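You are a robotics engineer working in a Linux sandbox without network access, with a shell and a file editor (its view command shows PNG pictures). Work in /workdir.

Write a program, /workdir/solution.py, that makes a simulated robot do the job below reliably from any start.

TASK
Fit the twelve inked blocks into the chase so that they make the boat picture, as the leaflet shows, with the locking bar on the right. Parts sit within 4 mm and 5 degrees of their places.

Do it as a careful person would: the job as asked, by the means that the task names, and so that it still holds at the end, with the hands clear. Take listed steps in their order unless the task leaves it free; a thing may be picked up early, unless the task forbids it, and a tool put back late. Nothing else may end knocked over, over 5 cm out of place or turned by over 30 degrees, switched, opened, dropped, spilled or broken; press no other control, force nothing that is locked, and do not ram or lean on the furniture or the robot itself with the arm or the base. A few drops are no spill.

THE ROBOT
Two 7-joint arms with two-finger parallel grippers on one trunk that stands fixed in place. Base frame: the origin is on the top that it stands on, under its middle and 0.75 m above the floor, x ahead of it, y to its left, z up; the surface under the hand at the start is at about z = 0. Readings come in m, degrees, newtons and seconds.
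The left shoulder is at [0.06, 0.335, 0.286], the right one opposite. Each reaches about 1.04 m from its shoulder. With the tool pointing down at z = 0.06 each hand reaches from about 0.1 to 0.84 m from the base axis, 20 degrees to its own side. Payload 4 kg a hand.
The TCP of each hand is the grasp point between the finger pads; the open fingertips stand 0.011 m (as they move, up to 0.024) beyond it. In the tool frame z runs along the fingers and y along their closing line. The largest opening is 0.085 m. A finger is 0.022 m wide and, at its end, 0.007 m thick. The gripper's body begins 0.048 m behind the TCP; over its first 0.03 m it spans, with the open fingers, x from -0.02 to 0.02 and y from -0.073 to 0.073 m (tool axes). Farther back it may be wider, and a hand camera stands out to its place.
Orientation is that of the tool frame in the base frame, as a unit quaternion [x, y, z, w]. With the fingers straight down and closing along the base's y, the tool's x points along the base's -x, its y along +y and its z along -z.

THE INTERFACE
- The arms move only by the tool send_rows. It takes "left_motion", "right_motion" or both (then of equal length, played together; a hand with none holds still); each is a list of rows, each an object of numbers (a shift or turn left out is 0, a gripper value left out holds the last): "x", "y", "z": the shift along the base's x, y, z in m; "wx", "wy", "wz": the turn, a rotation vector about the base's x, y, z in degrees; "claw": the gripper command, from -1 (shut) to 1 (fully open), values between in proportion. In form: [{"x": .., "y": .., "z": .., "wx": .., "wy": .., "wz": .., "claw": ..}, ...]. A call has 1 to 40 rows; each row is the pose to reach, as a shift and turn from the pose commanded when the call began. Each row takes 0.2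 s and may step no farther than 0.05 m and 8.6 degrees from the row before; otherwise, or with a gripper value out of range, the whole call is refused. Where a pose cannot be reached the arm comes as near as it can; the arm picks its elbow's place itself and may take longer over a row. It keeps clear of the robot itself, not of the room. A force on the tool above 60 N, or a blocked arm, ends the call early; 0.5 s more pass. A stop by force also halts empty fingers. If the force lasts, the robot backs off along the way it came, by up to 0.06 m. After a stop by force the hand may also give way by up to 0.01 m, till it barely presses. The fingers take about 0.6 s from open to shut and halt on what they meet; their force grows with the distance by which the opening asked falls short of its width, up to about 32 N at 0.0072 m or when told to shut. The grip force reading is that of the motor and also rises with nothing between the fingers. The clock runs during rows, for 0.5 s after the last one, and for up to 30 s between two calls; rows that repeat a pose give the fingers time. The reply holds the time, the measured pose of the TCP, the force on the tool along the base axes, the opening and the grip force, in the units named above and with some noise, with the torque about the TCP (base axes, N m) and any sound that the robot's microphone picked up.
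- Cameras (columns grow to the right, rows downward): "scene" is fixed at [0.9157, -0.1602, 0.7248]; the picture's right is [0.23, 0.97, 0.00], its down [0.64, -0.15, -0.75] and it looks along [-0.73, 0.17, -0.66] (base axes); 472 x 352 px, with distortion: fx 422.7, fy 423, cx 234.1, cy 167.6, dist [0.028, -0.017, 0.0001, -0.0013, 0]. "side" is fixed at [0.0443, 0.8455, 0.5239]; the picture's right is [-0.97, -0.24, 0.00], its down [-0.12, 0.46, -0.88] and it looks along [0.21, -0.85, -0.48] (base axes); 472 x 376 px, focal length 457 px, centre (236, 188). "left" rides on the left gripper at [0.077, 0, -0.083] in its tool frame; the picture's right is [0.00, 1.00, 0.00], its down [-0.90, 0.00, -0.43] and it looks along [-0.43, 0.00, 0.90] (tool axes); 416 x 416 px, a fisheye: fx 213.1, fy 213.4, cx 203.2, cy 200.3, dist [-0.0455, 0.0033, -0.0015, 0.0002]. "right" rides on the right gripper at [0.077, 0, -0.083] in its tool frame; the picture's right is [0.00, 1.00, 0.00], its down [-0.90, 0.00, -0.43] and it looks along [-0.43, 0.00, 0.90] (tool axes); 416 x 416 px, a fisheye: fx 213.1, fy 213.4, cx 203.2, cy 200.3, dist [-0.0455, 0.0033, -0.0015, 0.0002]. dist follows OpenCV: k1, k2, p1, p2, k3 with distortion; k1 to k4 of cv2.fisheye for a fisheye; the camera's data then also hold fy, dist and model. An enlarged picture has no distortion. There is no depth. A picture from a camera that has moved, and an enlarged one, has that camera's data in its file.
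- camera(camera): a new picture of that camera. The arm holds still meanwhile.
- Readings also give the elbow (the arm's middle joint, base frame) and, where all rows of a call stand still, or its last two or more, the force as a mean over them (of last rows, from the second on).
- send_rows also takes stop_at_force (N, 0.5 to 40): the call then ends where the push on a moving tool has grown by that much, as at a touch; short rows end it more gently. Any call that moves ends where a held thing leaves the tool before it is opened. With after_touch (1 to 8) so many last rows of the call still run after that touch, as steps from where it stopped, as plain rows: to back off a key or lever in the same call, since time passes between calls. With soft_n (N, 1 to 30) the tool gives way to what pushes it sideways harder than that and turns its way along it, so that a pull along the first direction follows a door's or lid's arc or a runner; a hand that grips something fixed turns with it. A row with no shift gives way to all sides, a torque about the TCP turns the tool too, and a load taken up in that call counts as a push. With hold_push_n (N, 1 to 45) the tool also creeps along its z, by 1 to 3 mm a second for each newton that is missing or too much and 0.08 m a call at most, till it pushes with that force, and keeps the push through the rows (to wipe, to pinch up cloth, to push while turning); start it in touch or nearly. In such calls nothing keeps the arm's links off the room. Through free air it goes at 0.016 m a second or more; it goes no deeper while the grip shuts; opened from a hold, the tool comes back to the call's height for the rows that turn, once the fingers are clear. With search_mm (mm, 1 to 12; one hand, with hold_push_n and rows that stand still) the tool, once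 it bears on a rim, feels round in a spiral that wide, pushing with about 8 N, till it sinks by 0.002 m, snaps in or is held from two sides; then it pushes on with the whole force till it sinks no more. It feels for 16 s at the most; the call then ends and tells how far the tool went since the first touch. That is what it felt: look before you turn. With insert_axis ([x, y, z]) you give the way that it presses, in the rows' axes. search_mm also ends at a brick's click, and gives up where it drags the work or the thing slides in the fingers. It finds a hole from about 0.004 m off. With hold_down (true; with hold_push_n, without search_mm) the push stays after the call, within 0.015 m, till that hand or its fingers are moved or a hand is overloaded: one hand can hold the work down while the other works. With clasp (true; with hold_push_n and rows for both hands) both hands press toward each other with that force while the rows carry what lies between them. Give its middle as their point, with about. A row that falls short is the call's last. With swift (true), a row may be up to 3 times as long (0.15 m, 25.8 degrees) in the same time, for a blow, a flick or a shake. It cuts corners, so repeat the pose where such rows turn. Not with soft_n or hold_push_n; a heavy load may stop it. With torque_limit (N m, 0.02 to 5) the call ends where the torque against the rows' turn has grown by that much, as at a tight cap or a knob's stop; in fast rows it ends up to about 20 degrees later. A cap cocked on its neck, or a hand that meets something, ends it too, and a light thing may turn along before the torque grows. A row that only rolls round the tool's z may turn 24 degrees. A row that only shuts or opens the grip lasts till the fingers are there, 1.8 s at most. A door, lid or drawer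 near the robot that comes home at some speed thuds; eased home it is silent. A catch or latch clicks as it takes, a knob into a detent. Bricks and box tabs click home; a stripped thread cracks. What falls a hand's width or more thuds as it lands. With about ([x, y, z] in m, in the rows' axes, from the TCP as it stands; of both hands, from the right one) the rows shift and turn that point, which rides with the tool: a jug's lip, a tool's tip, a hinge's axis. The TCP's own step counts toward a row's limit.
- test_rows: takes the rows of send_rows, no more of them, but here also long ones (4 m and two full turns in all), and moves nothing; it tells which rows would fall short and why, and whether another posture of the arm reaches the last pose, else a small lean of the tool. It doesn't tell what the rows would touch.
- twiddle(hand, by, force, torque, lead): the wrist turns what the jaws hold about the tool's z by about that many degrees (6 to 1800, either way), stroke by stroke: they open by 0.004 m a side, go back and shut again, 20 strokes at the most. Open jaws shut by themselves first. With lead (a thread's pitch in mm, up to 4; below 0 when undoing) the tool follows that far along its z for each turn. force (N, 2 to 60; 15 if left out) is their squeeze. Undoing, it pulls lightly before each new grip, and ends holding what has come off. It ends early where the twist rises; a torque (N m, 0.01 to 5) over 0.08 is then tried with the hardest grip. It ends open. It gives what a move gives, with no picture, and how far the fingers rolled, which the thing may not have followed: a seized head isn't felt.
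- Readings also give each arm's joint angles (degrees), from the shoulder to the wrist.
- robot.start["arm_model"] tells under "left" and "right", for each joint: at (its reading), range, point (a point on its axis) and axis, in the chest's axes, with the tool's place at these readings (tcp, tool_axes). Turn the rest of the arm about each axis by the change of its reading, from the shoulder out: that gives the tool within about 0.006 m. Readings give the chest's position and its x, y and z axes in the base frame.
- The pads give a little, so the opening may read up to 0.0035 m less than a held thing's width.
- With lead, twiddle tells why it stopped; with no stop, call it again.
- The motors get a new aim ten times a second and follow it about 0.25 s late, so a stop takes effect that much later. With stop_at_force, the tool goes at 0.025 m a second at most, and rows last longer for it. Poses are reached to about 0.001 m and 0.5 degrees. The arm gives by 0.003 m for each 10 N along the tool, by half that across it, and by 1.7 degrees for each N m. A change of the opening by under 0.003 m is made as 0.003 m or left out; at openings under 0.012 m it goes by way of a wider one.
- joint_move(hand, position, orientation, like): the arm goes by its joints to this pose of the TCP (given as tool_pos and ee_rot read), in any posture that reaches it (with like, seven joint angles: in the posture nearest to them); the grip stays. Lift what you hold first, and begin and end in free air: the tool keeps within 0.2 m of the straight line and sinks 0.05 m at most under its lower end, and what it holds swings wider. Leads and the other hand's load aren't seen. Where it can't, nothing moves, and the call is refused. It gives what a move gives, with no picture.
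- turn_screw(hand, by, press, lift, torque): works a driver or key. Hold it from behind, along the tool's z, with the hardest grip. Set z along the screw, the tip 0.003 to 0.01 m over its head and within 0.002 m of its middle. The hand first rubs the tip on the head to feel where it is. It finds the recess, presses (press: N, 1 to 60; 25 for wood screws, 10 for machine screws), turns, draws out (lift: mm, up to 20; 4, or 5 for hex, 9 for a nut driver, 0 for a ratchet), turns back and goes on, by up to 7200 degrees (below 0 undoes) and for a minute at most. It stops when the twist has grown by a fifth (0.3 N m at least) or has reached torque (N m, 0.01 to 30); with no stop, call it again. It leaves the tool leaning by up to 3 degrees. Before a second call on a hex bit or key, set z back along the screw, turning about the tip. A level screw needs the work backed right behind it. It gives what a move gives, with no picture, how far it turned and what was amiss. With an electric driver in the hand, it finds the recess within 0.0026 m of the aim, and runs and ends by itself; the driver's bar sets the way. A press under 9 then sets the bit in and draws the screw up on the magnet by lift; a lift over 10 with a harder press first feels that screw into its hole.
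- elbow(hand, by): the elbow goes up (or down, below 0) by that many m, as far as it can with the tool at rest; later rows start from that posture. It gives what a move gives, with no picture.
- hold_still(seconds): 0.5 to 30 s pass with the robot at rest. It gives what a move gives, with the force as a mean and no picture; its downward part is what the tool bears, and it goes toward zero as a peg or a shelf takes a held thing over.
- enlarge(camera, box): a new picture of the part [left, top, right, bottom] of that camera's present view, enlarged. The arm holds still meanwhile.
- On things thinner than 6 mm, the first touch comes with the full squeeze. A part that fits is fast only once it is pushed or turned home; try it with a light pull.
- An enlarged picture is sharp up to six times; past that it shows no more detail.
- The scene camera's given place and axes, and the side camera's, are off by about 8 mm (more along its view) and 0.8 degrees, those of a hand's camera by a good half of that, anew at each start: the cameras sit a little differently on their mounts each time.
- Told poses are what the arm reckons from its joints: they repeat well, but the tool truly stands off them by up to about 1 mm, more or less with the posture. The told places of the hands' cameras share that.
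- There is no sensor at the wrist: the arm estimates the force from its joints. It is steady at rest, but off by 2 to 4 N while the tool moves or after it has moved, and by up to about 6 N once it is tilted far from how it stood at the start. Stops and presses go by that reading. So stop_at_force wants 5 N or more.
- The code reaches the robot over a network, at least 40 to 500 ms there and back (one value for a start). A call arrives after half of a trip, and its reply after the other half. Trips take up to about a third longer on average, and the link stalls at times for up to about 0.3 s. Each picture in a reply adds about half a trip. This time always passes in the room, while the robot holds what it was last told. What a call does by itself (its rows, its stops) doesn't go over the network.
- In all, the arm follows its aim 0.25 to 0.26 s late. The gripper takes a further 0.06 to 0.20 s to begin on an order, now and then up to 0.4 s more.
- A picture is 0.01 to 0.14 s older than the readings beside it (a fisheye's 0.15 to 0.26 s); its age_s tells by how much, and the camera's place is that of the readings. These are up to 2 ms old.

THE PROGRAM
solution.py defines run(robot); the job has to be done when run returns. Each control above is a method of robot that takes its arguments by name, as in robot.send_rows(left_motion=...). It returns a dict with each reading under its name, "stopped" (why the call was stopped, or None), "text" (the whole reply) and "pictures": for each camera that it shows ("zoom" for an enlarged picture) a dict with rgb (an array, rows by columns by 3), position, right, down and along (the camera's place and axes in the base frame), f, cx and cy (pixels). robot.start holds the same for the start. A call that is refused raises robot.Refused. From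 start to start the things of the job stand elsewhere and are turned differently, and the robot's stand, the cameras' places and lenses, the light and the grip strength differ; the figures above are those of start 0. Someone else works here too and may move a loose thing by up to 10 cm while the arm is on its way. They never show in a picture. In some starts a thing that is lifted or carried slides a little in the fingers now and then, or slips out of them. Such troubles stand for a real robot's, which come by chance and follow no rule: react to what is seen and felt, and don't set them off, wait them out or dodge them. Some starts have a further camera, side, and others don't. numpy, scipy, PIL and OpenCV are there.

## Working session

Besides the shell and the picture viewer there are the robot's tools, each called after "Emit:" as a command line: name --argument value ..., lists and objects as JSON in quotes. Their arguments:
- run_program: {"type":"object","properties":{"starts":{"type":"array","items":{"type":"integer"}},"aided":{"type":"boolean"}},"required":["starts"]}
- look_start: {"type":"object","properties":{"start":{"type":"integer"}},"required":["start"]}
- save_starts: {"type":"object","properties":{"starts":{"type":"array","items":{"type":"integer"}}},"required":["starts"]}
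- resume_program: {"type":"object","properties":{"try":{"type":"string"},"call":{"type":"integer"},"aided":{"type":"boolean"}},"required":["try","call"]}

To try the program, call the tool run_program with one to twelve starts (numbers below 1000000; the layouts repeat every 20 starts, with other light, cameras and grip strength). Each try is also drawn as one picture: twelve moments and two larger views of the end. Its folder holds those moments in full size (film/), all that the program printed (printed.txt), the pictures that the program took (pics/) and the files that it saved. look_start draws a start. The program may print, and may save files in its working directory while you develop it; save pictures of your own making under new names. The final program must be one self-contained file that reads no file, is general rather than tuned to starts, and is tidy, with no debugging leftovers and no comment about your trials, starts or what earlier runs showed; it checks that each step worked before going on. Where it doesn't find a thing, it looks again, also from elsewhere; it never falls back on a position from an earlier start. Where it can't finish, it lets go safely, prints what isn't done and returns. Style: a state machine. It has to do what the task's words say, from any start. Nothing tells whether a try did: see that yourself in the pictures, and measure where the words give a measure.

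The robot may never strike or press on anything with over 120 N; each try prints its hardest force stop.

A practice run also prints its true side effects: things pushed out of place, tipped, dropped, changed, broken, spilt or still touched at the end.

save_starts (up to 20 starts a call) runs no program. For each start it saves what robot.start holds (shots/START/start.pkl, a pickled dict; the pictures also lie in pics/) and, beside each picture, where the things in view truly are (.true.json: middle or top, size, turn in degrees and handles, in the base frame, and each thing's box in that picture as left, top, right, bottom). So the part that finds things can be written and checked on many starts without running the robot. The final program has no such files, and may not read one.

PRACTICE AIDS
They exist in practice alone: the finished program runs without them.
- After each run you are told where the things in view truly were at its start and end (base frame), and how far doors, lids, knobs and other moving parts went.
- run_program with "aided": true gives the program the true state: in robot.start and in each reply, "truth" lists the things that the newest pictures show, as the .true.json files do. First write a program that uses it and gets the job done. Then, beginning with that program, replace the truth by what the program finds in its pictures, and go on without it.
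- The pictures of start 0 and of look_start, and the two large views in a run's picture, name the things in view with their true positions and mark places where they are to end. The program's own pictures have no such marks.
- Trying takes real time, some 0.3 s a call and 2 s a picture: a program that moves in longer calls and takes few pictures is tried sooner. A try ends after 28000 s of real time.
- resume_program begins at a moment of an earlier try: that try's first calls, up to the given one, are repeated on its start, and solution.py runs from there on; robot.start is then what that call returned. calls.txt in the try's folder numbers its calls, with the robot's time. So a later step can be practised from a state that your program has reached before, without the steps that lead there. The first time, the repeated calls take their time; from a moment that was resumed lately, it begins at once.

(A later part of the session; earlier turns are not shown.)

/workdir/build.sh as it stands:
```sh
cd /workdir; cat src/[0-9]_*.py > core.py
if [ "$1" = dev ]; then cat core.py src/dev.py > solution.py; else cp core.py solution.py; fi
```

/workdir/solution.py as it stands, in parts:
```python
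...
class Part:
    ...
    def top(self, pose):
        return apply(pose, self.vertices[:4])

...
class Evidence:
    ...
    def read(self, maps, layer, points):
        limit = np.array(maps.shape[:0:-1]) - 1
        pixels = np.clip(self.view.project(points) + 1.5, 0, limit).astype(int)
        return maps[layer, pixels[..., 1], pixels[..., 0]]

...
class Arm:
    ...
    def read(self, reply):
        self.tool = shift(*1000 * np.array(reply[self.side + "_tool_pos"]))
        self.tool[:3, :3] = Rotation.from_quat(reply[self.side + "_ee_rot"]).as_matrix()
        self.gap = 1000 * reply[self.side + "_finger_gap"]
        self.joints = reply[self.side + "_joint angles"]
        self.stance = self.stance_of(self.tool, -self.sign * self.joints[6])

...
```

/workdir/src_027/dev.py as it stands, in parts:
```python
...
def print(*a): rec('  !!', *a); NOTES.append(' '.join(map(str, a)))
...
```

Emit:
resume_program --try "019_start58" --call 377 --aided true

```text
start 58: the program ran to its end; ended at 874 s after 107 calls; force stops 0; side effects: none; picture: runs/026_start58/film.png
truly, at the start (base frame, m): hull block middle [0.39, 0.349, 0.023], turned -82.0 degrees; sea block middle [0.303, -0.361, 0.023], turned 158.0 degrees; wake block middle [0.306, 0.363, 0.023], turned -138.0 degrees; dawn sky block middle [0.389, -0.312, 0.023], turned -120.0 degrees; headland block middle [0.134, -0.17, 0.011], turned 109.0 degrees; jib block middle [0.298, 0.225, 0.023], turned -70.0 degrees; locking bar middle [0.405, 0.02, 0.022], turned 0.0 degrees; sail block middle [0.213, 0.204, 0.023], turned -105.0 degrees; hill block middle [0.421, -0.129, 0.023], turned -66.0 degrees; cloud block middle [0.217, 0.33, 0.023], turned -10.0 degrees; topsail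 block middle [0.299, -0.17, 0.023], turned -170.0 degrees; sun block middle [0.407, 0.157, 0.023], turned 145.0 degrees; gull block middle [0.162, -0.308, 0.021], turned -175.0 degrees; woodcut leaflet middle [0.585, -0.063, 0.133], turned -93.0 degrees; napkin middle [0.562, 0.427, 0.018], its own corners [[0.598, 0.461, 0.001], [0.642, 0.378, 0.001], [0.567, 0.5, 0.001], [0.527, 0.52, 0.001]], 22% lying open; woodcut board middle [0.305, 0.02, 0.006], turned -90.0 degrees
truly, at the end (base frame, m): hull block middle [0.227, 0.031, 0.027], turned -90.0 degrees; sea block middle [0.227, 0.092, 0.027], turned -90.0 degrees; wake block middle [0.227, -0.03, 0.027], turned -90.0 degrees; dawn sky block middle [0.32, 0.062, 0.027], turned -90.0 degrees; headland block middle [0.273, 0.087, 0.027], turned -90.0 degrees; jib block middle [0.273, 0.053, 0.027], turned -90.0 degrees; locking bar middle [0.274, -0.069, 0.026], turned 90.0 degrees; sail block middle [0.273, 0.005, 0.027], turned -90.0 degrees; hill block middle [0.273, -0.029, 0.027], turned -90.0 degrees; cloud block middle [0.32, 0.099, 0.027], turned -90.0 degrees; topsail block middle [0.319, 0.03, 0.027], turned -90.0 degrees; sun block middle [0.319, -0.039, 0.027], turned -90.0 degrees; gull block middle [0.32, 0.0, 0.027], turned -90.0 degrees; napkin middle [0.562, 0.427, 0.018], its own corners [[0.598, 0.461, 0.001], [0.642, 0.378, 0.001], [0.567, 0.5, 0.001], [0.527, 0.52, 0.001]], 22% lying open
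1 notes; ['All parts are in the chase.'] real 252
```

```bash
cd /workdir && cut -c1-190 $(ls -d runs/*_start58 | tail -n 1)/dev.txt
```

```text
      JOINTMOVE [-39.400660663479414, 15.0, 0.0, 95.0, 0.0, 70.0, 28.2] [-55.7, 9.6, -19.2, 97.8, 3.4, 73.4, 56.3]
  666 #0 l plan [locking bar] -> APPROACH rest None grasp [404.2  19.6  50.9   0.   -0.   89.8] goal [274.7 -68.1  54.7  -0.   -0.  179.9] tw -48 goal tw 62 roll 0 w 13.7 open 28 q[-24, 8, 1
  671 #1 l approach [locking bar] -> GRASP merit 0.98 tilt 0 at [404.9  23.   31.5] err [-0.1  3.  -0.5 -0.   0. ] q[33, 38, -13]
        lag [ 0.4 -0.5 -0.7  0.2  0.1  0. ] gap 27.7
        lag [ 0.7  0.2 -0.4  0.2  0.1  0. ] gap 27.7
        lag [ 0.1 -0.2 -0.5  0.2  0.1  0. ] gap 13.7
  677 #1 l grasp [locking bar] -> CARRY  q[33, 37, -12]
      STOP stopped in row 12 (left hand): the held thing left the tool; the comma
  680 #1 l carry [locking bar] TROUBLE at [288.5 -58.8  88.1  -0.1  -0.2 170.7] q [66.2, 34.8, 9.9, 103.6, -8.2, 42.1, -42.6]
  !! locking bar: stopped in row 12 (left hand): the held thing left the tool
  683 #1 l recover [locking bar] -> LOCATE  q[66, 30, 10]
      BODY #6 at [268.9 -33.7  25.5] share 0.85 tilt 90 err [  0.5   2.    0.6 -64.1   0.5]
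  702 #6 l locate [locking bar] -> PLAN merit 0.88 tilt 90 at [314.6 -36.5  45.5] err [  0.5   2.    0.6 -64.1   0.5] q[42, 30, -33]
  712 #6 r plan [locking bar] -> APPROACH rest 90 grasp [ 326.4  -55.1   62.    24.3   39.9 -202.4] goal [ 337.8 -176.4   97.6  -31.1  -31.1 -225.1] tw -68 goal tw -74 roll 10 w 20.0 open 37
  719 #7 r approach [locking bar] -> GRASP merit 0.88 tilt 91 at [313.  -38.   45.1] err [ -1.    0.5   0.2 -18.6   0.5] q[1, 52, -26]
        lag [-0.3  0.3 -0.4  0.   0.2 -0.2] gap 37.2
        lag [-0.  -0.  -0.5  0.   0.2 -0.2] gap 37.2
        lag [-0.2 -0.3 -0.4  0.   0.2 -0.2] gap 19.9
  725 #7 r grasp [locking bar] -> SET_DOWN  q[2, 53, -25]
        lag [ 0.3  0.1 -0.4  0.1 -0.2 -0.1] gap 19.9
      STOP stopped in row 8 (right hand): the force on the tool changed by as muc
        lag [ 0.4 -0.3 -0.1  0.  -0.3 -0.1] gap 19.9
        lag [-0.4  0.1  0.1  0.  -0.3 -0.1] gap 28.8
  737 #7 r set_down [locking bar] -> REVIEW  q[81, 32, 12]
  748 #11 r review [locking bar] -> CHOOSE sea[-1.1 -0.5  0. ] hull[-0.7 -0.7  0.1] wake[-0.9 -0.7  0. ] head[-1.  -0.4  0.1] jib[-1.3 -1.  -0. ] sail[-2.2 -1.   0.2] hill[-2.5 -0.9  0. ] cl
  748 #11 r plan [sun] -> DRAG  q[45, 21, -20]
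        lag [ 0.1 -0.2 -0.2  0.2 -0.  -0.2] gap 9.2
      STOP stopped in row 9 (right hand): the force on the tool changed by as muc
        lag [ 0.1  0.1  0.   0.   0.  -0.2] gap 9.2
        lag [ 0.8  1.4  2.2  0.2 -0.1 -0. ] gap 9.2
        lag [ 0.  -0.2  0.1  0.1  0.1 -0.2] gap 9.2
  771 #11 r drag [sun] -> CHECK  q[31, 28, -22]
  771 #12 r check [sun] -> CHOOSE merit 0.98 tilt 0 at [319.1 -44.8  37.7] err [-0.9 -1.4 -0.3 -0.3  0. ] OFF [ 0.1 -1.3 -0.   0.   0.  -0.2] q[31, 28, -22]
      BODY #16 at [ 304.4 -209.5   25.7] share 0.81 tilt 90 err [-1.1  0.2  2.1 -0.4  0.1]
  788 #16 r locate [locking bar] -> PLAN merit 0.88 tilt 90 at [ 355.1 -179.8   83.1] err [-1.1  0.2  2.1 -0.4  0.1] q[36, 19, 21]
  788 #16 r plan [locking bar] -> APPROACH rest 0 grasp [ 360.3 -174.6   99.9  -32.3   32.7 -135.5] goal [ 336.  -269.5   39.1  -31.3  -31.1 -225.1] tw 17 goal tw -57 roll 0 w 13.7 open 28 q
  800 #17 r approach [locking bar] -> GRASP merit 0.88 tilt 89 at [ 355.4 -179.7   82.3] err [-0.7  0.3  1.2 -0.4 -0.6] q[31, 46, -5]
        lag [ 0.  -0.4 -0.3  0.   0.3 -0.2] gap 28.0
        lag [ 0.2  0.1 -0.2  0.   0.3 -0.2] gap 28.0
        lag [ 0.  -0.   0.3  0.2  0.1 -0.1] gap 13.7
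  808 #17 r grasp [locking bar] -> SET_DOWN  q[30, 49, -5]
        lag [ 0.1 -0.   0.5 -0.4  0.3 -0. ] gap 13.7
        lag [ 0.8  0.3  1.2 -0.7 -0.2 -0.2] gap 13.7
        lag [ 0.3  0.1 -0.2 -0.1  0.  -0.2] gap 22.4
  823 #17 r set_down [locking bar] -> REVIEW  q[92, 45, 36]
  832 #20 r review [locking bar] -> CHOOSE sea[-1.  -0.5  0.3] hull[-0.8 -0.8  0. ] wake[-0.9 -0.7 -0. ] head[-1.1 -0.4 -0. ] jib[-1.5 -1.  -0.1] sail[-2.4 -1.1  0.2] hill[-2.5 -1.2 -0. ] cl
  832 #20 r plan [locking bar] -> APPROACH rest None grasp [ 348.7 -281.2   51.3   -0.5   -0.3 -225.4] goal [ 273.2  -71.3   54.9   -0.     0.  -180.1] tw -55 goal tw -51 roll 0 w 13.7 open 
  838 #21 r approach [locking bar] -> GRASP merit 0.97 tilt 0 at [ 349.5 -280.8   31.7] err [  -0.5    0.2   -0.3    0.4 -180. ] q[16, 22, 8]
        lag [ 0.1 -0.  -0.2 -0.2 -0.1  0.2] gap 28.0
        lag [ 0.1  0.1 -0.6 -0.3 -0.   0.2] gap 28.0
        lag [ 0.6  0.2 -0.2 -0.2 -0.1  0.2] gap 13.7
  844 #21 r grasp [locking bar] -> CARRY  q[16, 21, 9]
  847 #23 r carry [locking bar] -> SEAT depth 5.4 vs plan [-0.4 -0.8  0.3 -0.   0.1 -0.2] err [  -1.5    0.4   -0.4   -0.4 -176.5] chase [273.1  19.7 -90.1] q[47, 24, -3]
        lag [ 0.2 -0.5 -0.2  0.1  0.   0.1] gap 13.7
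        lag [0.7 0.1 0.1 0.1 0.  0.1] gap 13.7
        lag [ 0.6  0.  -0.4  0.1  0.   0.1] gap 13.7
        lag [ 0.3 -0.5  0.   0.  -0.2 -0.1] gap 13.7
        lag [ 0.5  0.1  0.1  0.2 -0.2 -0.1] gap 13.7
        lag [ 1.2  0.5  0.3 -0.2  0.1 -0.1] gap 13.7
        lag [ 0.5 -0.1 -0.  -0.2  0.  -0.1] gap 22.4
  859 #23 r seat [locking bar] -> CHECK  q[51, 21, -1]
  864 #24 r check [locking bar] -> CHOOSE merit 0.93 tilt 0 at [273.6 -69.7  35.7] err [  -0.4   -0.7   -0.3    0.1 -180. ] OFF [-0.6  0.7 -0.   0.   0.   0.2] q[27, 27, -26]
  867 #27 r review [None] -> FINISH sea[-1.2 -0.5 -0.1] hull[-1.5 -0.5  0.1] wake[-2.  -0.5  0.2] head[-1.  -0.3  0. ] jib[-1.4 -0.9 -0.1] sail[-2.4 -0.8  0.2] hill[-2.2 -0.5 -0.7] clou[-0.9
  !! All parts are in the chase.
  874 #27 r finish [None] -> DONE  q[-28, 8, 13]
```

```bash
cd /workdir && sh build.sh && rm -rf src_027 && cp -r src src_027 && python lint.py | grep -v 'unused def'; python -c "import ast;ast.parse(open('solution.py').read());print('ok')"; grep -n -i -e 'open(' -e pickle -e truth -e 'practice' solution.py; wc -l solution.py; ls runs | tail -n 8
```

```text
undefined set()
ok
1920 solution.py
019_start58
020_start58
021_start57
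022_start58
023_start58
024_start53
025_start53
026_start58
```

Emit:
run_program --starts '[60,61,63,64,65,66,67,68,69,70,71,72]' --aided false

```text
start 60: the program ran to its end; ended at 704 s after 394 calls; force stops 0; side effects: none; picture: runs/027_start60/film.png
truly, at the start (base frame, m): hull block middle [0.402, 0.31, 0.023], turned 170.0 degrees; sea block middle [0.318, -0.294, 0.023], turned 42.0 degrees; wake block middle [0.304, 0.413, 0.023], turned 88.0 degrees; dawn sky block middle [0.414, -0.329, 0.023], turned -167.0 degrees; headland block middle [0.153, -0.174, 0.019], turned -35.0 degrees; jib block middle [0.298, 0.225, 0.023], turned -70.0 degrees; locking bar middle [0.386, 0.081, 0.022], turned -176.0 degrees; sail block middle [0.214, 0.204, 0.023], turned -105.0 degrees; hill block middle [0.406, -0.132, 0.023], turned -80.0 degrees; cloud block middle [0.217, 0.33, 0.023], turned -10.0 degrees; topsail block middle [0.321, -0.178, 0.023], turned 168.0 degrees; sun block middle [0.405, 0.203, 0.023], turned -49.0 degrees; gull block middle [0.187, -0.344, 0.023], turned 11.0 degrees; woodcut leaflet middle [0.58, 0.077, 0.133], turned -93.0 degrees; woodcut board middle [0.305, 0.02, 0.006], turned -90.0 degrees; printing chase middle [0.275, 0.02, 0.019], turned -90.0 degrees
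truly, at the end (base frame, m): hull block middle [0.227, 0.031, 0.027], turned -90.0 degrees; sea block middle [0.227, 0.092, 0.027], turned -90.0 degrees; wake block middle [0.227, -0.03, 0.027], turned -90.0 degrees; dawn sky block middle [0.319, 0.062, 0.027], turned -90.0 degrees; headland block middle [0.273, 0.087, 0.027], turned -90.0 degrees; jib block middle [0.273, 0.053, 0.027], turned -90.0 degrees; locking bar middle [0.274, -0.069, 0.026], turned 90.0 degrees; sail block middle [0.273, 0.005, 0.027], turned -90.0 degrees; hill block middle [0.273, -0.029, 0.027], turned -90.0 degrees; cloud block middle [0.32, 0.099, 0.027], turned -90.0 degrees; topsail block middle [0.32, 0.029, 0.027], turned -90.0 degrees; sun block middle [0.32, -0.039, 0.027], turned -90.0 degrees; gull block middle [0.32, -0.001, 0.027], turned -90.0 degrees; napkin middle [0.562, 0.427, 0.018], its own corners [[0.598, 0.461, 0.001], [0.642, 0.378, 0.001], [0.567, 0.5, 0.001], [0.527, 0.52, 0.001]], 22% lying open
hull: not yet in its place
cloud: stopped in row 4 (left hand): the held thing left the tool
All parts are in the chase.

start 61: the program ran to its end; ended at 753 s after 427 calls; force stops 0; side effects: none; picture: runs/027_start61/film.png
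truly, at the start (base frame, m): hull block middle [0.359, 0.355, 0.023], turned 55.0 degrees; sea block middle [0.304, -0.348, 0.023], turned 82.0 degrees; wake block middle [0.321, 0.476, 0.02], turned -163.0 degrees; dawn sky block middle [0.383, -0.363, 0.023], turned -172.0 degrees; headland block middle [0.208, -0.178, 0.023], turned 67.0 degrees; jib block middle [0.298, 0.225, 0.023], turned -70.0 degrees; locking bar middle [0.405, 0.02, 0.022], turned 0.0 degrees; sail block middle [0.213, 0.204, 0.023], turned -105.0 degrees; hill block middle [0.403, -0.149, 0.023], turned 165.0 degrees; cloud block middle [0.217, 0.33, 0.023], turned -10.0 degrees; topsail block middle [0.299, -0.17, 0.023], turned -170.0 degrees; sun block middle [0.376, 0.229, 0.023], turned -88.0 degrees; gull block middle [0.196, -0.318, 0.023], turned 101.0 degrees; woodcut leaflet middle [0.575, 0.001, 0.133], turned -92.0 degrees; woodcut board middle [0.305, 0.02, 0.006], turned -90.0 degrees; printing chase middle [0.275, 0.02, 0.019], turned -90.0 degrees
truly, at the end (base frame, m): hull block middle [0.227, 0.031, 0.027], turned -90.0 degrees; sea block middle [0.227, 0.092, 0.027], turned -90.0 degrees; wake block middle [0.227, -0.03, 0.027], turned -90.0 degrees; dawn sky block middle [0.32, 0.061, 0.027], turned -90.0 degrees; headland block middle [0.273, 0.087, 0.027], turned -90.0 degrees; jib block middle [0.273, 0.053, 0.027], turned -90.0 degrees; locking bar middle [0.274, -0.068, 0.026], turned -90.0 degrees; sail block middle [0.273, 0.005, 0.027], turned -90.0 degrees; hill block middle [0.273, -0.029, 0.027], turned -90.0 degrees; cloud block middle [0.32, 0.098, 0.027], turned -92.0 degrees; topsail block middle [0.319, 0.028, 0.027], turned -90.0 degrees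; sun block middle [0.32, -0.04, 0.027], turned -90.0 degrees; gull block middle [0.32, -0.001, 0.027], turned -90.0 degrees; napkin middle [0.562, 0.427, 0.018], its own corners [[0.598, 0.461, 0.001], [0.642, 0.378, 0.001], [0.567, 0.5, 0.001], [0.527, 0.52, 0.001]], 22% lying open
sea: stopped in row 20 (right hand): the held thing left the tool
hill: no grip found
All parts are in the chase.

start 63: the program ran to its end; ended at 625 s after 367 calls; force stops 0; side effects: none; picture: runs/027_start63/film.png
truly, at the start (base frame, m): hull block middle [0.39, 0.449, 0.023], turned -82.0 degrees; sea block middle [0.305, -0.253, 0.023], turned 48.0 degrees; wake block middle [0.307, 0.513, 0.023], turned 47.0 degrees; dawn sky block middle [0.388, -0.25, 0.023], turned -85.0 degrees; headland block middle [0.119, -0.076, 0.011], turned -161.0 degrees; jib block middle [0.298, 0.325, 0.023], turned -70.0 degrees; locking bar middle [0.426, 0.063, 0.022], turned 8.0 degrees; sail block middle [0.214, 0.304, 0.023], turned -105.0 degrees; hill block middle [0.388, -0.069, 0.023], turned -75.0 degrees; cloud block middle [0.217, 0.43, 0.023], turned -10.0 degrees; topsail block middle [0.299, -0.07, 0.023], turned -170.0 degrees; sun block middle [0.407, 0.271, 0.023], turned 20.0 degrees; gull block middle [0.207, -0.227, 0.023], turned 8.0 degrees; printing chase middle [0.275, 0.12, 0.019], turned -90.0 degrees; woodcut board middle [0.305, 0.12, 0.006], turned -90.0 degrees; woodcut leaflet middle [0.594, 0.141, 0.133], turned -91.0 degrees
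truly, at the end (base frame, m): hull block middle [0.227, 0.131, 0.027], turned -90.0 degrees; sea block middle [0.227, 0.192, 0.027], turned -90.0 degrees; wake block middle [0.227, 0.07, 0.027], turned -90.0 degrees; dawn sky block middle [0.32, 0.162, 0.027], turned -89.0 degrees; headland block middle [0.273, 0.186, 0.027], turned -90.0 degrees; jib block middle [0.273, 0.153, 0.027], turned -90.0 degrees; locking bar middle [0.275, 0.031, 0.026], turned -90.0 degrees; sail block middle [0.273, 0.104, 0.027], turned -90.0 degrees; hill block middle [0.273, 0.07, 0.027], turned -90.0 degrees; cloud block middle [0.32, 0.198, 0.027], turned -89.0 degrees; topsail block middle [0.319, 0.128, 0.027], turned -90.0 degrees; sun block middle [0.32, 0.06, 0.027], turned -90.0 degrees; gull block middle [0.319, 0.098, 0.027], turned -90.0 degrees; napkin middle [0.562, 0.527, 0.018], its own corners [[0.598, 0.561, 0.001], [0.642, 0.478, 0.001], [0.567, 0.6, 0.001], [0.527, 0.62, 0.001]], 22% lying open
All parts are in the chase.

start 64: the program ran to its end; ended at 724 s after 417 calls; force stops 0; side effects: none; picture: runs/027_start64/film.png
truly, at the start (base frame, m): hull block middle [0.403, 0.462, 0.023], turned -126.0 degrees; sea block middle [0.302, -0.234, 0.023], turned -65.0 degrees; wake block middle [0.288, 0.529, 0.023], turned -11.0 degrees; dawn sky block middle [0.408, -0.191, 0.023], turned 59.0 degrees; headland block middle [0.212, -0.08, 0.023], turned -100.0 degrees; jib block middle [0.293, 0.311, 0.023], turned 9.0 degrees; locking bar middle [0.432, 0.06, 0.022], turned 15.0 degrees; sail block middle [0.213, 0.304, 0.023], turned -105.0 degrees; hill block middle [0.418, -0.076, 0.023], turned 62.0 degrees; cloud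 block middle [0.217, 0.43, 0.023], turned -10.0 degrees; topsail block middle [0.299, -0.07, 0.023], turned -170.0 degrees; sun block middle [0.369, 0.288, 0.023], turned 10.0 degrees; gull block middle [0.148, -0.268, 0.017], turned 179.0 degrees; woodcut leaflet middle [0.583, 0.19, 0.133], turned -90.0 degrees; napkin middle [0.562, 0.527, 0.018], its own corners [[0.598, 0.561, 0.001], [0.642, 0.478, 0.001], [0.567, 0.6, 0.001], [0.527, 0.62, 0.001]], 22% lying open; woodcut board middle [0.305, 0.12, 0.006], turned -90.0 degrees
truly, at the end (base frame, m): hull block middle [0.227, 0.131, 0.027], turned -90.0 degrees; sea block middle [0.227, 0.192, 0.027], turned -90.0 degrees; wake block middle [0.227, 0.069, 0.027], turned -90.0 degrees; dawn sky block middle [0.32, 0.161, 0.027], turned -89.0 degrees; headland block middle [0.273, 0.187, 0.027], turned -90.0 degrees; jib block middle [0.272, 0.153, 0.027], turned -90.0 degrees; locking bar middle [0.274, 0.03, 0.026], turned -90.0 degrees; sail block middle [0.273, 0.105, 0.027], turned -90.0 degrees; hill block middle [0.273, 0.071, 0.027], turned -90.0 degrees; cloud block middle [0.32, 0.197, 0.027], turned -89.0 degrees; topsail block middle [0.319, 0.129, 0.027], turned -89.0 degrees; sun block middle [0.32, 0.06, 0.027], turned -90.0 degrees; gull block middle [0.319, 0.098, 0.027], turned -90.0 degrees; napkin middle [0.562, 0.527, 0.018], its own corners [[0.598, 0.561, 0.001], [0.642, 0.478, 0.001], [0.567, 0.6, 0.001], [0.527, 0.62, 0.001]], 22% lying open
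hull: not where it was
gull: not yet in its place
All parts are in the chase.

start 65: the program ran to its end; ended at 732 s after 416 calls; force stops 0; side effects: none; picture: runs/027_start65/film.png
truly, at the start (base frame, m): hull block middle [0.39, 0.299, 0.023], turned -82.0 degrees; sea block middle [0.352, -0.401, 0.023], turned 118.0 degrees; wake block middle [0.305, 0.354, 0.023], turned -7.0 degrees; dawn sky block middle [0.449, -0.396, 0.02], turned 89.0 degrees; headland block middle [0.178, -0.215, 0.023], turned 14.0 degrees; jib block middle [0.298, 0.175, 0.023], turned -70.0 degrees; locking bar middle [0.405, -0.03, 0.022], turned 0.0 degrees; sail block middle [0.214, 0.154, 0.023], turned -105.0 degrees; hill block middle [0.403, -0.205, 0.023], turned -142.0 degrees; cloud block middle [0.217, 0.28, 0.023], turned -10.0 degrees; topsail block middle [0.299, -0.22, 0.023], turned -170.0 degrees; sun block middle [0.409, 0.176, 0.023], turned -85.0 degrees; gull block middle [0.18, -0.314, 0.023], turned -141.0 degrees; woodcut leaflet middle [0.578, -0.06, 0.133], turned -95.0 degrees; woodcut board middle [0.305, -0.03, 0.006], turned -90.0 degrees; printing chase middle [0.275, -0.03, 0.019], turned -90.0 degrees
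truly, at the end (base frame, m): hull block middle [0.227, -0.019, 0.027], turned -90.0 degrees; sea block middle [0.227, 0.042, 0.027], turned -90.0 degrees; wake block middle [0.227, -0.08, 0.027], turned -90.0 degrees; dawn sky block middle [0.319, 0.013, 0.027], turned -90.0 degrees; headland block middle [0.273, 0.037, 0.027], turned -90.0 degrees; jib block middle [0.273, 0.003, 0.027], turned -90.0 degrees; locking bar middle [0.274, -0.121, 0.026], turned 90.0 degrees; sail block middle [0.273, -0.045, 0.027], turned -90.0 degrees; hill block middle [0.274, -0.082, 0.027], turned -90.0 degrees; cloud block middle [0.32, 0.048, 0.027], turned -90.0 degrees; topsail block middle [0.319, -0.02, 0.027], turned -89.0 degrees; sun block middle [0.32, -0.089, 0.027], turned -90.0 degrees; gull block middle [0.32, -0.051, 0.027], turned -89.0 degrees; napkin middle [0.562, 0.377, 0.018], its own corners [[0.598, 0.411, 0.001], [0.642, 0.328, 0.001], [0.567, 0.45, 0.001], [0.527, 0.47, 0.001]], 22% lying open
wake: stopped in row 7 (left hand): the held thing left the tool
hill: stopped in row 6 (right hand): the held thing left the tool
cloud: not where it was
topsail: not yet in its place
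topsail: not yet in its place
gull: not yet in its place
All parts are in the chase.

start 66: the program ran to its end; ended at 837 s after 407 calls; force stops 0; side effects: none; picture: runs/027_start66/film.png
truly, at the start (base frame, m): hull block middle [0.332, 0.441, 0.023], turned -33.0 degrees; sea block middle [0.308, -0.194, 0.023], turned 37.0 degrees; wake block middle [0.28, 0.553, 0.023], turned -136.0 degrees; dawn sky block middle [0.418, -0.265, 0.023], turned -56.0 degrees; headland block middle [0.144, -0.096, 0.017], turned 76.0 degrees; jib block middle [0.313, 0.341, 0.023], turned -14.0 degrees; locking bar middle [0.405, 0.12, 0.022], turned 0.0 degrees; sail block middle [0.214, 0.304, 0.023], turned -105.0 degrees; hill block middle [0.388, -0.069, 0.023], turned -75.0 degrees; cloud block middle [0.217, 0.43, 0.023], turned -10.0 degrees; topsail block middle [0.299, -0.07, 0.023], turned -170.0 degrees; sun block middle [0.386, 0.312, 0.023], turned -115.0 degrees; gull block middle [0.136, -0.212, 0.017], turned 35.0 degrees; woodcut leaflet middle [0.575, 0.059, 0.133], turned -91.0 degrees; napkin middle [0.562, 0.527, 0.018], its own corners [[0.598, 0.561, 0.001], [0.642, 0.478, 0.001], [0.567, 0.6, 0.001], [0.527, 0.62, 0.001]], 22% lying open; woodcut board middle [0.305, 0.12, 0.006], turned -90.0 degrees
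truly, at the end (base frame, m): hull block middle [0.227, 0.131, 0.027], turned -90.0 degrees; sea block middle [0.227, 0.192, 0.027], turned -90.0 degrees; wake block middle [0.227, 0.069, 0.027], turned -90.0 degrees; dawn sky block middle [0.32, 0.162, 0.027], turned -89.0 degrees; headland block middle [0.273, 0.187, 0.027], turned -90.0 degrees; jib block middle [0.273, 0.153, 0.027], turned -90.0 degrees; locking bar middle [0.274, 0.031, 0.026], turned -90.0 degrees; sail block middle [0.273, 0.105, 0.027], turned -90.0 degrees; hill block middle [0.273, 0.07, 0.027], turned -90.0 degrees; cloud block middle [0.32, 0.198, 0.027], turned -89.0 degrees; topsail block middle [0.319, 0.13, 0.027], turned -89.0 degrees; sun block middle [0.32, 0.059, 0.027], turned -90.0 degrees; gull block middle [0.319, 0.099, 0.027], turned -89.0 degrees; napkin middle [0.562, 0.527, 0.018], its own corners [[0.598, 0.561, 0.001], [0.642, 0.478, 0.001], [0.567, 0.6, 0.001], [0.527, 0.62, 0.001]], 22% lying open
dawn sky: not where it was
gull: not yet in its place
All parts are in the chase.

start 67: the program ran to its end; ended at 1060 s after 563 calls; force stops 0; side effects: none; picture: runs/027_start67/film.png
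truly, at the start (base frame, m): hull block middle [0.375, 0.367, 0.023], turned -101.0 degrees; sea block middle [0.306, -0.281, 0.023], turned -113.0 degrees; wake block middle [0.299, 0.375, 0.023], turned 80.0 degrees; dawn sky block middle [0.424, -0.348, 0.023], turned 27.0 degrees; headland block middle [0.165, -0.209, 0.022], turned -19.0 degrees; jib block middle [0.298, 0.225, 0.023], turned -70.0 degrees; locking bar middle [0.4, 0.069, 0.022], turned 19.0 degrees; sail block middle [0.213, 0.204, 0.023], turned -105.0 degrees; hill block middle [0.388, -0.169, 0.023], turned -75.0 degrees; cloud block middle [0.217, 0.33, 0.023], turned -10.0 degrees; topsail block middle [0.308, -0.145, 0.023], turned 79.0 degrees; sun block middle [0.41, 0.228, 0.023], turned 18.0 degrees; gull block middle [0.187, -0.321, 0.023], turned 127.0 degrees; woodcut leaflet middle [0.58, -0.057, 0.133], turned -85.0 degrees; woodcut board middle [0.305, 0.02, 0.006], turned -90.0 degrees; printing chase middle [0.275, 0.02, 0.019], turned -90.0 degrees
truly, at the end (base frame, m): hull block middle [0.227, 0.031, 0.027], turned -90.0 degrees; sea block middle [0.227, 0.092, 0.027], turned -90.0 degrees; wake block middle [0.227, -0.032, 0.027], turned -90.0 degrees; dawn sky block middle [0.32, 0.062, 0.027], turned -90.0 degrees; headland block middle [0.273, 0.087, 0.027], turned -90.0 degrees; jib block middle [0.273, 0.053, 0.027], turned -90.0 degrees; locking bar middle [0.274, -0.069, 0.026], turned -90.0 degrees; sail block middle [0.273, 0.005, 0.027], turned -90.0 degrees; hill block middle [0.273, -0.029, 0.027], turned -90.0 degrees; cloud block middle [0.32, 0.098, 0.027], turned -90.0 degrees; topsail block middle [0.319, 0.029, 0.027], turned -90.0 degrees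; sun block middle [0.32, -0.04, 0.027], turned -90.0 degrees; gull block middle [0.319, -0.002, 0.027], turned -90.0 degrees; napkin middle [0.562, 0.427, 0.018], its own corners [[0.598, 0.461, 0.001], [0.642, 0.378, 0.001], [0.567, 0.5, 0.001], [0.527, 0.52, 0.001]], 22% lying open
sea: stopped in row 6 (right hand): the held thing left the tool
hull: stopped in row 12 (left hand): the held thing left the tool
headland: stopped in row 7 (right hand): the held thing left the tool
jib: the fingers did not shut on it
cloud: stopped in row 7 (left hand): the held thing left the tool
dawn sky: stopped in row 20 (right hand): the held thing left the tool
All parts are in the chase.

start 68: the program ran to its end; ended at 736 s after 398 calls; force stops 0; side effects: none; picture: runs/027_start68/film.png
truly, at the start (base frame, m): hull block middle [0.39, 0.299, 0.023], turned -82.0 degrees; sea block middle [0.307, -0.354, 0.023], turned 140.0 degrees; wake block middle [0.302, 0.361, 0.023], turned -106.0 degrees; dawn sky block middle [0.397, -0.342, 0.023], turned 111.0 degrees; headland block middle [0.183, -0.204, 0.023], turned 153.0 degrees; jib block middle [0.35, 0.157, 0.023], turned 46.0 degrees; locking bar middle [0.405, -0.03, 0.022], turned 0.0 degrees; sail block middle [0.214, 0.154, 0.023], turned -105.0 degrees; hill block middle [0.411, -0.215, 0.023], turned -25.0 degrees; cloud block middle [0.217, 0.28, 0.023], turned -10.0 degrees; topsail block middle [0.299, -0.22, 0.023], turned -170.0 degrees; sun block middle [0.403, 0.075, 0.023], turned 94.0 degrees; gull block middle [0.175, -0.348, 0.023], turned 112.0 degrees; woodcut leaflet middle [0.583, -0.051, 0.133], turned -89.0 degrees; woodcut board middle [0.305, -0.03,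 0.006], turned -90.0 degrees; printing chase middle [0.275, -0.03, 0.019], turned -90.0 degrees
truly, at the end (base frame, m): hull block middle [0.227, -0.019, 0.027], turned -90.0 degrees; sea block middle [0.227, 0.042, 0.027], turned -90.0 degrees; wake block middle [0.227, -0.08, 0.027], turned -90.0 degrees; dawn sky block middle [0.32, 0.011, 0.027], turned -90.0 degrees; headland block middle [0.273, 0.037, 0.027], turned -90.0 degrees; jib block middle [0.273, 0.003, 0.027], turned -90.0 degrees; locking bar middle [0.274, -0.118, 0.026], turned -90.0 degrees; sail block middle [0.273, -0.045, 0.027], turned -90.0 degrees; hill block middle [0.273, -0.079, 0.027], turned -90.0 degrees; cloud block middle [0.32, 0.047, 0.027], turned -90.0 degrees; topsail block middle [0.319, -0.022, 0.027], turned -90.0 degrees; sun block middle [0.32, -0.089, 0.027], turned -90.0 degrees; gull block middle [0.32, -0.051, 0.027], turned -90.0 degrees; napkin middle [0.562, 0.377, 0.018], its own corners [[0.598, 0.411, 0.001], [0.642, 0.328, 0.001], [0.567, 0.45, 0.001], [0.527, 0.47, 0.001]], 22% lying open
hull: stopped in row 6 (left hand): the held thing left the tool
wake: stopped in row 8 (left hand): the held thing left the tool
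dawn sky: stopped in row 10 (right hand): the held thing left the tool
All parts are in the chase.

start 69: the program ran to its end; ended at 632 s after 379 calls; force stops 0; side effects: none; picture: runs/027_start69/film.png
truly, at the start (base frame, m): hull block middle [0.399, 0.309, 0.023], turned -54.0 degrees; sea block middle [0.3, -0.309, 0.023], turned -71.0 degrees; wake block middle [0.288, 0.351, 0.023], turned -108.0 degrees; dawn sky block middle [0.429, -0.386, 0.023], turned -2.0 degrees; headland block middle [0.179, -0.197, 0.023], turned 171.0 degrees; jib block middle [0.306, 0.242, 0.023], turned -86.0 degrees; locking bar middle [0.405, 0.02, 0.022], turned 0.0 degrees; sail block middle [0.213, 0.204, 0.023], turned -105.0 degrees; hill block middle [0.403, -0.185, 0.023], turned -147.0 degrees; cloud block middle [0.217, 0.33, 0.023], turned -10.0 degrees; topsail block middle [0.299, -0.17, 0.023], turned -170.0 degrees; sun block middle [0.434, 0.143, 0.023], turned 93.0 degrees; gull block middle [0.185, -0.328, 0.023], turned -160.0 degrees; woodcut leaflet middle [0.592, -0.002, 0.133], turned -91.0 degrees; woodcut board middle [0.305, 0.02, 0.006], turned -90.0 degrees; printing chase middle [0.275, 0.02, 0.019], turned -90.0 degrees
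truly, at the end (base frame, m): hull block middle [0.227, 0.031, 0.027], turned -90.0 degrees; sea block middle [0.227, 0.092, 0.027], turned -90.0 degrees; wake block middle [0.227, -0.03, 0.027], turned -90.0 degrees; dawn sky block middle [0.32, 0.062, 0.027], turned -90.0 degrees; headland block middle [0.273, 0.087, 0.027], turned -90.0 degrees; jib block middle [0.273, 0.053, 0.027], turned -90.0 degrees; locking bar middle [0.274, -0.071, 0.026], turned 90.0 degrees; sail block middle [0.273, 0.001, 0.027], turned -90.0 degrees; hill block middle [0.274, -0.032, 0.027], turned -90.0 degrees; cloud block middle [0.32, 0.099, 0.027], turned -90.0 degrees; topsail block middle [0.32, 0.029, 0.027], turned -90.0 degrees; sun block middle [0.32, -0.039, 0.027], turned -90.0 degrees; gull block middle [0.32, -0.001, 0.027], turned -90.0 degrees; napkin middle [0.562, 0.427, 0.018], its own corners [[0.598, 0.461, 0.001], [0.642, 0.378, 0.001], [0.567, 0.5, 0.001], [0.527, 0.52, 0.001]], 22% lying open
topsail: not yet in its place
topsail: the fingers did not shut on it
All parts are in the chase.

start 70: the program ran to its end; ended at 799 s after 420 calls; force stops 0; side effects: none; picture: runs/027_start70/film.png
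truly, at the start (base frame, m): hull block middle [0.396, 0.469, 0.023], turned 119.0 degrees; sea block middle [0.345, -0.29, 0.023], turned 6.0 degrees; wake block middle [0.299, 0.408, 0.023], turned -18.0 degrees; dawn sky block middle [0.449, -0.309, 0.02], turned 115.0 degrees; headland block middle [0.204, -0.163, 0.023], turned 31.0 degrees; jib block middle [0.298, 0.275, 0.023], turned -70.0 degrees; locking bar middle [0.405, 0.07, 0.022], turned 0.0 degrees; sail block middle [0.214, 0.254, 0.023], turned -105.0 degrees; hill block middle [0.388, -0.119, 0.023], turned -75.0 degrees; cloud block middle [0.217, 0.38, 0.023], turned -10.0 degrees; topsail block middle [0.299, -0.12, 0.023], turned -170.0 degrees; sun block middle [0.406, 0.235, 0.023], turned -118.0 degrees; gull block middle [0.176, -0.332, 0.023], turned 61.0 degrees; woodcut leaflet middle [0.583, 0.174, 0.133], turned -88.0 degrees; napkin middle [0.562, 0.477, 0.018], its own corners [[0.598, 0.511, 0.001], [0.642, 0.428, 0.001], [0.567, 0.55, 0.001], [0.527, 0.57, 0.001]], 22% lying open; woodcut board middle [0.305, 0.07, 0.006], turned -90.0 degrees
truly, at the end (base frame, m): hull block middle [0.227, 0.081, 0.027], turned -90.0 degrees; sea block middle [0.227, 0.142, 0.027], turned -90.0 degrees; wake block middle [0.227, 0.02, 0.027], turned -90.0 degrees; dawn sky block middle [0.32, 0.112, 0.027], turned -90.0 degrees; headland block middle [0.273, 0.137, 0.027], turned -90.0 degrees; jib block middle [0.273, 0.103, 0.027], turned -90.0 degrees; locking bar middle [0.274, -0.018, 0.026], turned 90.0 degrees; sail block middle [0.273, 0.055, 0.027], turned -90.0 degrees; hill block middle [0.273, 0.021, 0.027], turned -90.0 degrees; cloud block middle [0.32, 0.148, 0.027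], turned -90.0 degrees; topsail block middle [0.319, 0.079, 0.027], turned -90.0 degrees; sun block middle [0.32, 0.011, 0.027], turned -90.0 degrees; gull block middle [0.32, 0.049, 0.027], turned -90.0 degrees; napkin middle [0.562, 0.477, 0.018], its own corners [[0.598, 0.511, 0.001], [0.642, 0.428, 0.001], [0.567, 0.55, 0.001], [0.527, 0.57, 0.001]], 22% lying open
sail: stopped in row 12 (right hand): the held thing left the tool
dawn sky: stopped in row 21 (right hand): the held thing left the tool
dawn sky: stopped in row 8 (right hand): the held thing left the tool
topsail: stopped in row 6 (right hand): the held thing left the tool
All parts are in the chase.

start 71: the program ran to its end; ended at 990 s after 501 calls; force stops 0; side effects: none; picture: runs/027_start71/film.png
truly, at the start (base frame, m): hull block middle [0.39, 0.449, 0.023], turned -82.0 degrees; sea block middle [0.324, -0.251, 0.023], turned 143.0 degrees; wake block middle [0.299, 0.475, 0.023], turned 80.0 degrees; dawn sky block middle [0.447, -0.251, 0.021], turned 161.0 degrees; headland block middle [0.187, -0.089, 0.023], turned -69.0 degrees; jib block middle [0.36, 0.332, 0.023], turned -31.0 degrees; locking bar middle [0.405, 0.12, 0.022], turned 0.0 degrees; sail block middle [0.214, 0.304, 0.023], turned -105.0 degrees; hill block middle [0.42, -0.066, 0.023], turned -54.0 degrees; cloud block middle [0.217, 0.43, 0.023], turned -10.0 degrees; topsail block middle [0.299, -0.07, 0.023], turned -170.0 degrees; sun block middle [0.437, 0.231, 0.023], turned -89.0 degrees; gull block middle [0.156, -0.207, 0.019], turned 58.0 degrees; woodcut leaflet middle [0.578, 0.099, 0.133], turned -91.0 degrees; printing chase middle [0.275, 0.12, 0.019], turned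 -90.0 degrees; woodcut board middle [0.305, 0.12, 0.006], turned -90.0 degrees
truly, at the end (base frame, m): hull block middle [0.227, 0.131, 0.027], turned -90.0 degrees; sea block middle [0.227, 0.192, 0.027], turned -90.0 degrees; wake block middle [0.227, 0.07, 0.027], turned -90.0 degrees; dawn sky block middle [0.32, 0.161, 0.027], turned -90.0 degrees; headland block middle [0.273, 0.187, 0.027], turned -90.0 degrees; jib block middle [0.273, 0.153, 0.027], turned -90.0 degrees; locking bar middle [0.274, 0.031, 0.026], turned -90.0 degrees; sail block middle [0.273, 0.105, 0.027], turned -90.0 degrees; hill block middle [0.273, 0.07, 0.027], turned -90.0 degrees; cloud block middle [0.319, 0.198, 0.027], turned -90.0 degrees; topsail block middle [0.319, 0.128, 0.027], turned -90.0 degrees; sun block middle [0.32, 0.06, 0.027], turned -90.0 degrees; gull block middle [0.319, 0.098, 0.027], turned -90.0 degrees; napkin middle [0.562, 0.527, 0.018], its own corners [[0.598, 0.561, 0.001], [0.642, 0.478, 0.001], [0.567, 0.6, 0.001], [0.527, 0.62, 0.001]], 22% lying open
hull: stopped in row 6 (left hand): the held thing left the tool
sail: stopped in row 6 (left hand): the held thing left the tool
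dawn sky: stopped in row 11 (left hand): the held thing left the tool
dawn sky: the fingers came down on something
sun: stopped in row 5 (left hand): the held thing left the tool
All parts are in the chase.

start 72: the program ran to its end; ended at 799 s after 407 calls; force stops 0; side effects: none; picture: runs/027_start72/film.png
truly, at the start (base frame, m): hull block middle [0.39, 0.349, 0.023], turned -82.0 degrees; sea block middle [0.306, -0.279, 0.023], turned 82.0 degrees; wake block middle [0.299, 0.375, 0.023], turned 80.0 degrees; dawn sky block middle [0.401, -0.344, 0.023], turned 63.0 degrees; headland block middle [0.136, -0.178, 0.011], turned 61.0 degrees; jib block middle [0.298, 0.225, 0.023], turned -70.0 degrees; locking bar middle [0.439, 0.032, 0.022], turned 4.0 degrees; sail block middle [0.214, 0.204, 0.023], turned -105.0 degrees; hill block middle [0.405, -0.189, 0.023], turned -63.0 degrees; cloud block middle [0.217, 0.33, 0.023], turned -10.0 degrees; topsail block middle [0.3, -0.156, 0.023], turned 123.0 degrees; sun block middle [0.417, 0.188, 0.023], turned -25.0 degrees; gull block middle [0.164, -0.271, 0.022], turned 53.0 degrees; woodcut leaflet middle [0.579, -0.005, 0.133], turned -91.0 degrees; woodcut board middle [0.305, 0.02, 0.006], turned -90.0 degrees; printing chase middle [0.275, 0.02, 0.019], turned -90.0 degrees
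truly, at the end (base frame, m): hull block middle [0.227, 0.031, 0.027], turned -90.0 degrees; sea block middle [0.227, 0.092, 0.027], turned -90.0 degrees; wake block middle [0.227, -0.03, 0.027], turned -90.0 degrees; dawn sky block middle [0.321, 0.061, 0.027], turned -90.0 degrees; headland block middle [0.273, 0.086, 0.027], turned -90.0 degrees; jib block middle [0.273, 0.053, 0.027], turned -90.0 degrees; locking bar middle [0.274, -0.068, 0.026], turned -90.0 degrees; sail block middle [0.273, 0.005, 0.027], turned -90.0 degrees; hill block middle [0.273, -0.029, 0.027], turned -90.0 degrees; cloud block middle [0.32, 0.098, 0.027], turned -90.0 degrees; topsail block middle [0.319, 0.029, 0.027], turned -90.0 degrees; sun block middle [0.321, -0.039, 0.027], turned -90.0 degrees; gull block middle [0.32, -0.002, 0.027], turned -90.0 degrees; napkin middle [0.562, 0.427, 0.018], its own corners [[0.598, 0.461, 0.001], [0.642, 0.378, 0.001], [0.567, 0.5, 0.001], [0.527, 0.52, 0.001]], 22% lying open
sea: stopped in row 6 (right hand): the held thing left the tool
headland: stopped in row 9 (left hand): the held thing left the tool
dawn sky: stopped in row 4 (right hand): the held thing left the tool
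All parts are in the chase.
```

```bash
cd /workdir && cat > t23.py <<'EOF'
import numpy as np, core
names = ['hull','sea','wake','dawn sky','headland','jib','locking bar','sail','hill','cloud','topsail','sun','gull']
# start: (chase y, [x, y, yaw] per part in the order above), as reported by the run
E = {
60:(20,"227 31 -90 227 92 -90 227 -30 -90 319 62 -90 273 87 -90 273 53 -90 274 -69 90 273 5 -90 273 -29 -90 320 99 -90 320 29 -90 320 -39 -90 320 -1 -90"),
61:(20,"227 31 -90 227 92 -90 227 -30 -90 320 61 -90 273 87 -90 273 53 -90 274 -68 -90 273 5 -90 273 -29 -90 320 98 -92 319 28 -90 320 -40 -90 320 -1 -90"),
63:(120,"227 131 -90 227 192 -90 227 70 -90 320 162 -89 273 186 -90 273 153 -90 275 31 -90 273 104 -90 273 70 -90 320 198 -89 319 128 -90 320 60 -90 319 98 -90"),
64:(120,"227 131 -90 227 192 -90 227 69 -90 320 161 -89 273 187 -90 272 153 -90 274 30 -90 273 105 -90 273 71 -90 320 197 -89 319 129 -89 320 60 -90 319 98 -90"),
65:(-30,"227 -19 -90 227 42 -90 227 -80 -90 319 13 -90 273 37 -90 273 3 -90 274 -121 90 273 -45 -90 274 -82 -90 320 48 -90 319 -20 -89 320 -89 -90 320 -51 -89"),
66:(120,"227 131 -90 227 192 -90 227 69 -90 320 162 -89 273 187 -90 273 153 -90 274 31 -90 273 105 -90 273 70 -90 320 198 -89 319 130 -89 320 59 -90 319 99 -89"),
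67:(20,"227 31 -90 227 92 -90 227 -32 -90 320 62 -90 273 87 -90 273 53 -90 274 -69 -90 273 5 -90 273 -29 -90 320 98 -90 319 29 -90 320 -40 -90 319 -2 -90"),
68:(-30,"227 -19 -90 227 42 -90 227 -80 -90 320 11 -90 273 37 -90 273 3 -90 274 -118 -90 273 -45 -90 273 -79 -90 320 47 -90 319 -22 -90 320 -89 -90 320 -51 -90"),
69:(20,"227 31 -90 227 92 -90 227 -30 -90 320 62 -90 273 87 -90 273 53 -90 274 -71 90 273 1 -90 274 -32 -90 320 99 -90 320 29 -90 320 -39 -90 320 -1 -90"),
70:(70,"227 81 -90 227 142 -90 227 20 -90 320 112 -90 273 137 -90 273 103 -90 274 -18 90 273 55 -90 273 21 -90 320 148 -90 319 79 -90 320 11 -90 320 49 -90"),
71:(120,"227 131 -90 227 192 -90 227 70 -90 320 161 -90 273 187 -90 273 153 -90 274 31 -90 273 105 -90 273 70 -90 319 198 -90 319 128 -90 320 60 -90 319 98 -90"),
72:(20,"227 31 -90 227 92 -90 227 -30 -90 321 61 -90 273 86 -90 273 53 -90 274 -68 -90 273 5 -90 273 -29 -90 320 98 -90 319 29 -90 321 -39 -90 320 -2 -90")}
P = {p.name: p for p in core.PARTS}
for s, (cy, t) in E.items():
    v = np.array(t.split(), float).reshape(-1, 3); d = []
    for n, (x, y, a) in zip(names, v):
        c = P[n].top(P[n].place)[:, :2]; m = (c.min(0) + c.max(0)) / 2
        d.append((np.hypot(x - 275 - m[1], y - cy + m[0]), abs(abs(a) - 90) if n == 'locking bar' else abs(a + 90)))
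    d = np.array(d); print(s, 'worst %.1f mm (%s), %d deg' % (d[:, 0].max(), names[d[:, 0].argmax()], d[:, 1].max()))
EOF
python t23.py; for k in "left the tool" "not yet" "not where" "did not shut" "came down" "no grip"; do echo "$k: $(cat runs/027_*/printed.txt | grep -c "$k") in $(grep -l "$k" runs/027_*/printed.txt | wc -l) starts"; done; cmp solution.py runs/027_start60/solution.py && echo same
```

```text
60 worst 2.3 mm (hill), 0 deg
61 worst 2.3 mm (hill), 2 deg
63 worst 2.3 mm (wake), 1 deg
64 worst 2.3 mm (hill), 1 deg
65 worst 2.8 mm (topsail), 1 deg
66 worst 2.8 mm (topsail), 1 deg
67 worst 2.3 mm (hill), 0 deg
68 worst 2.3 mm (hill), 0 deg
69 worst 2.3 mm (sail), 0 deg
70 worst 2.3 mm (hill), 0 deg
71 worst 2.3 mm (wake), 0 deg
72 worst 2.3 mm (hill), 0 deg
left the tool: 23 in 8 starts
not yet: 7 in 5 starts
not where: 3 in 3 starts
did not shut: 2 in 2 starts
came down: 1 in 1 starts
no grip: 1 in 1 starts
same
```

View /workdir/runs/027_start67/film.png

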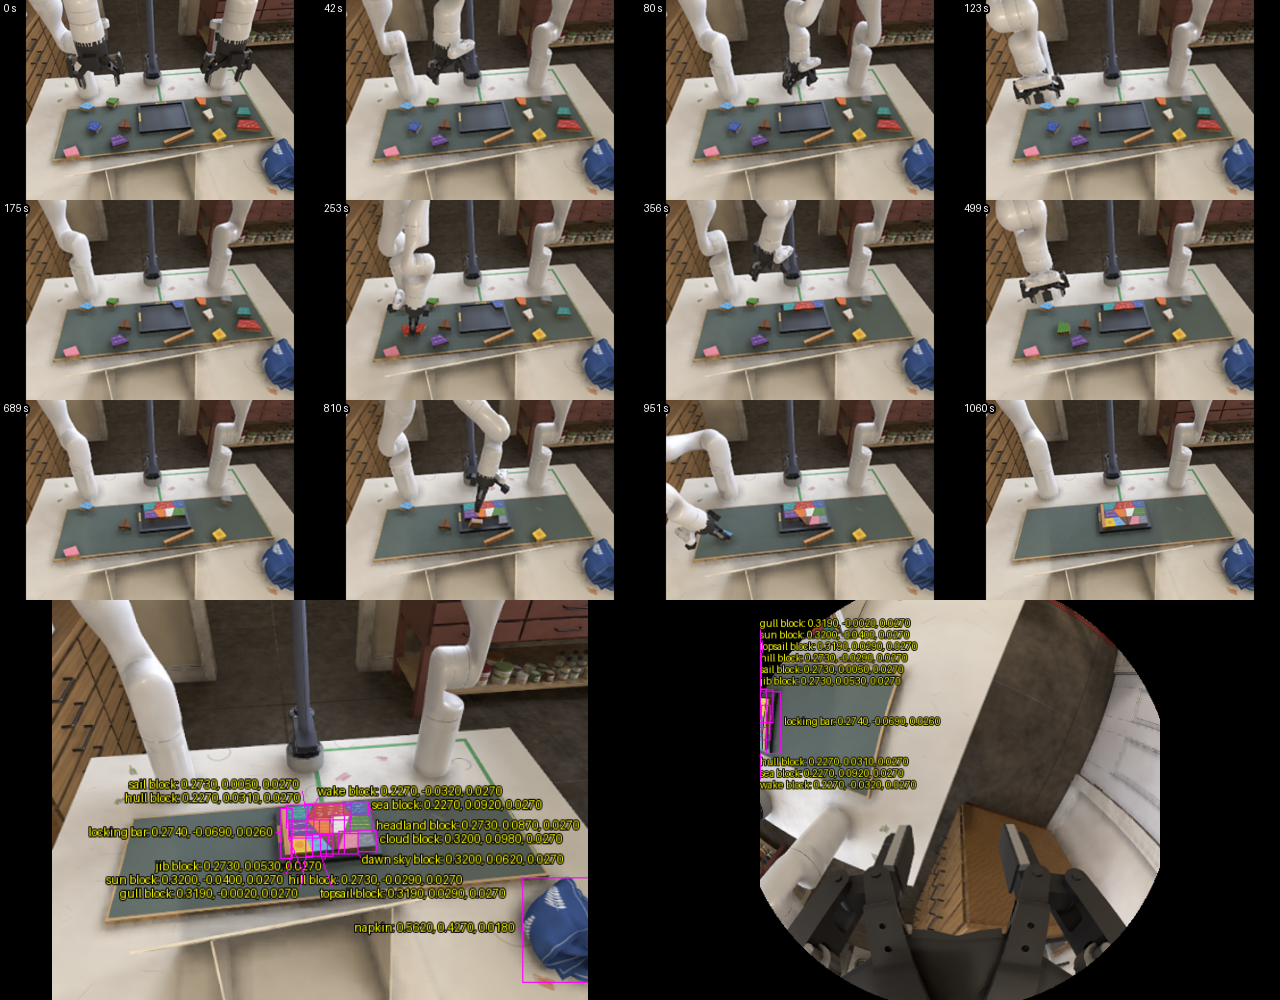

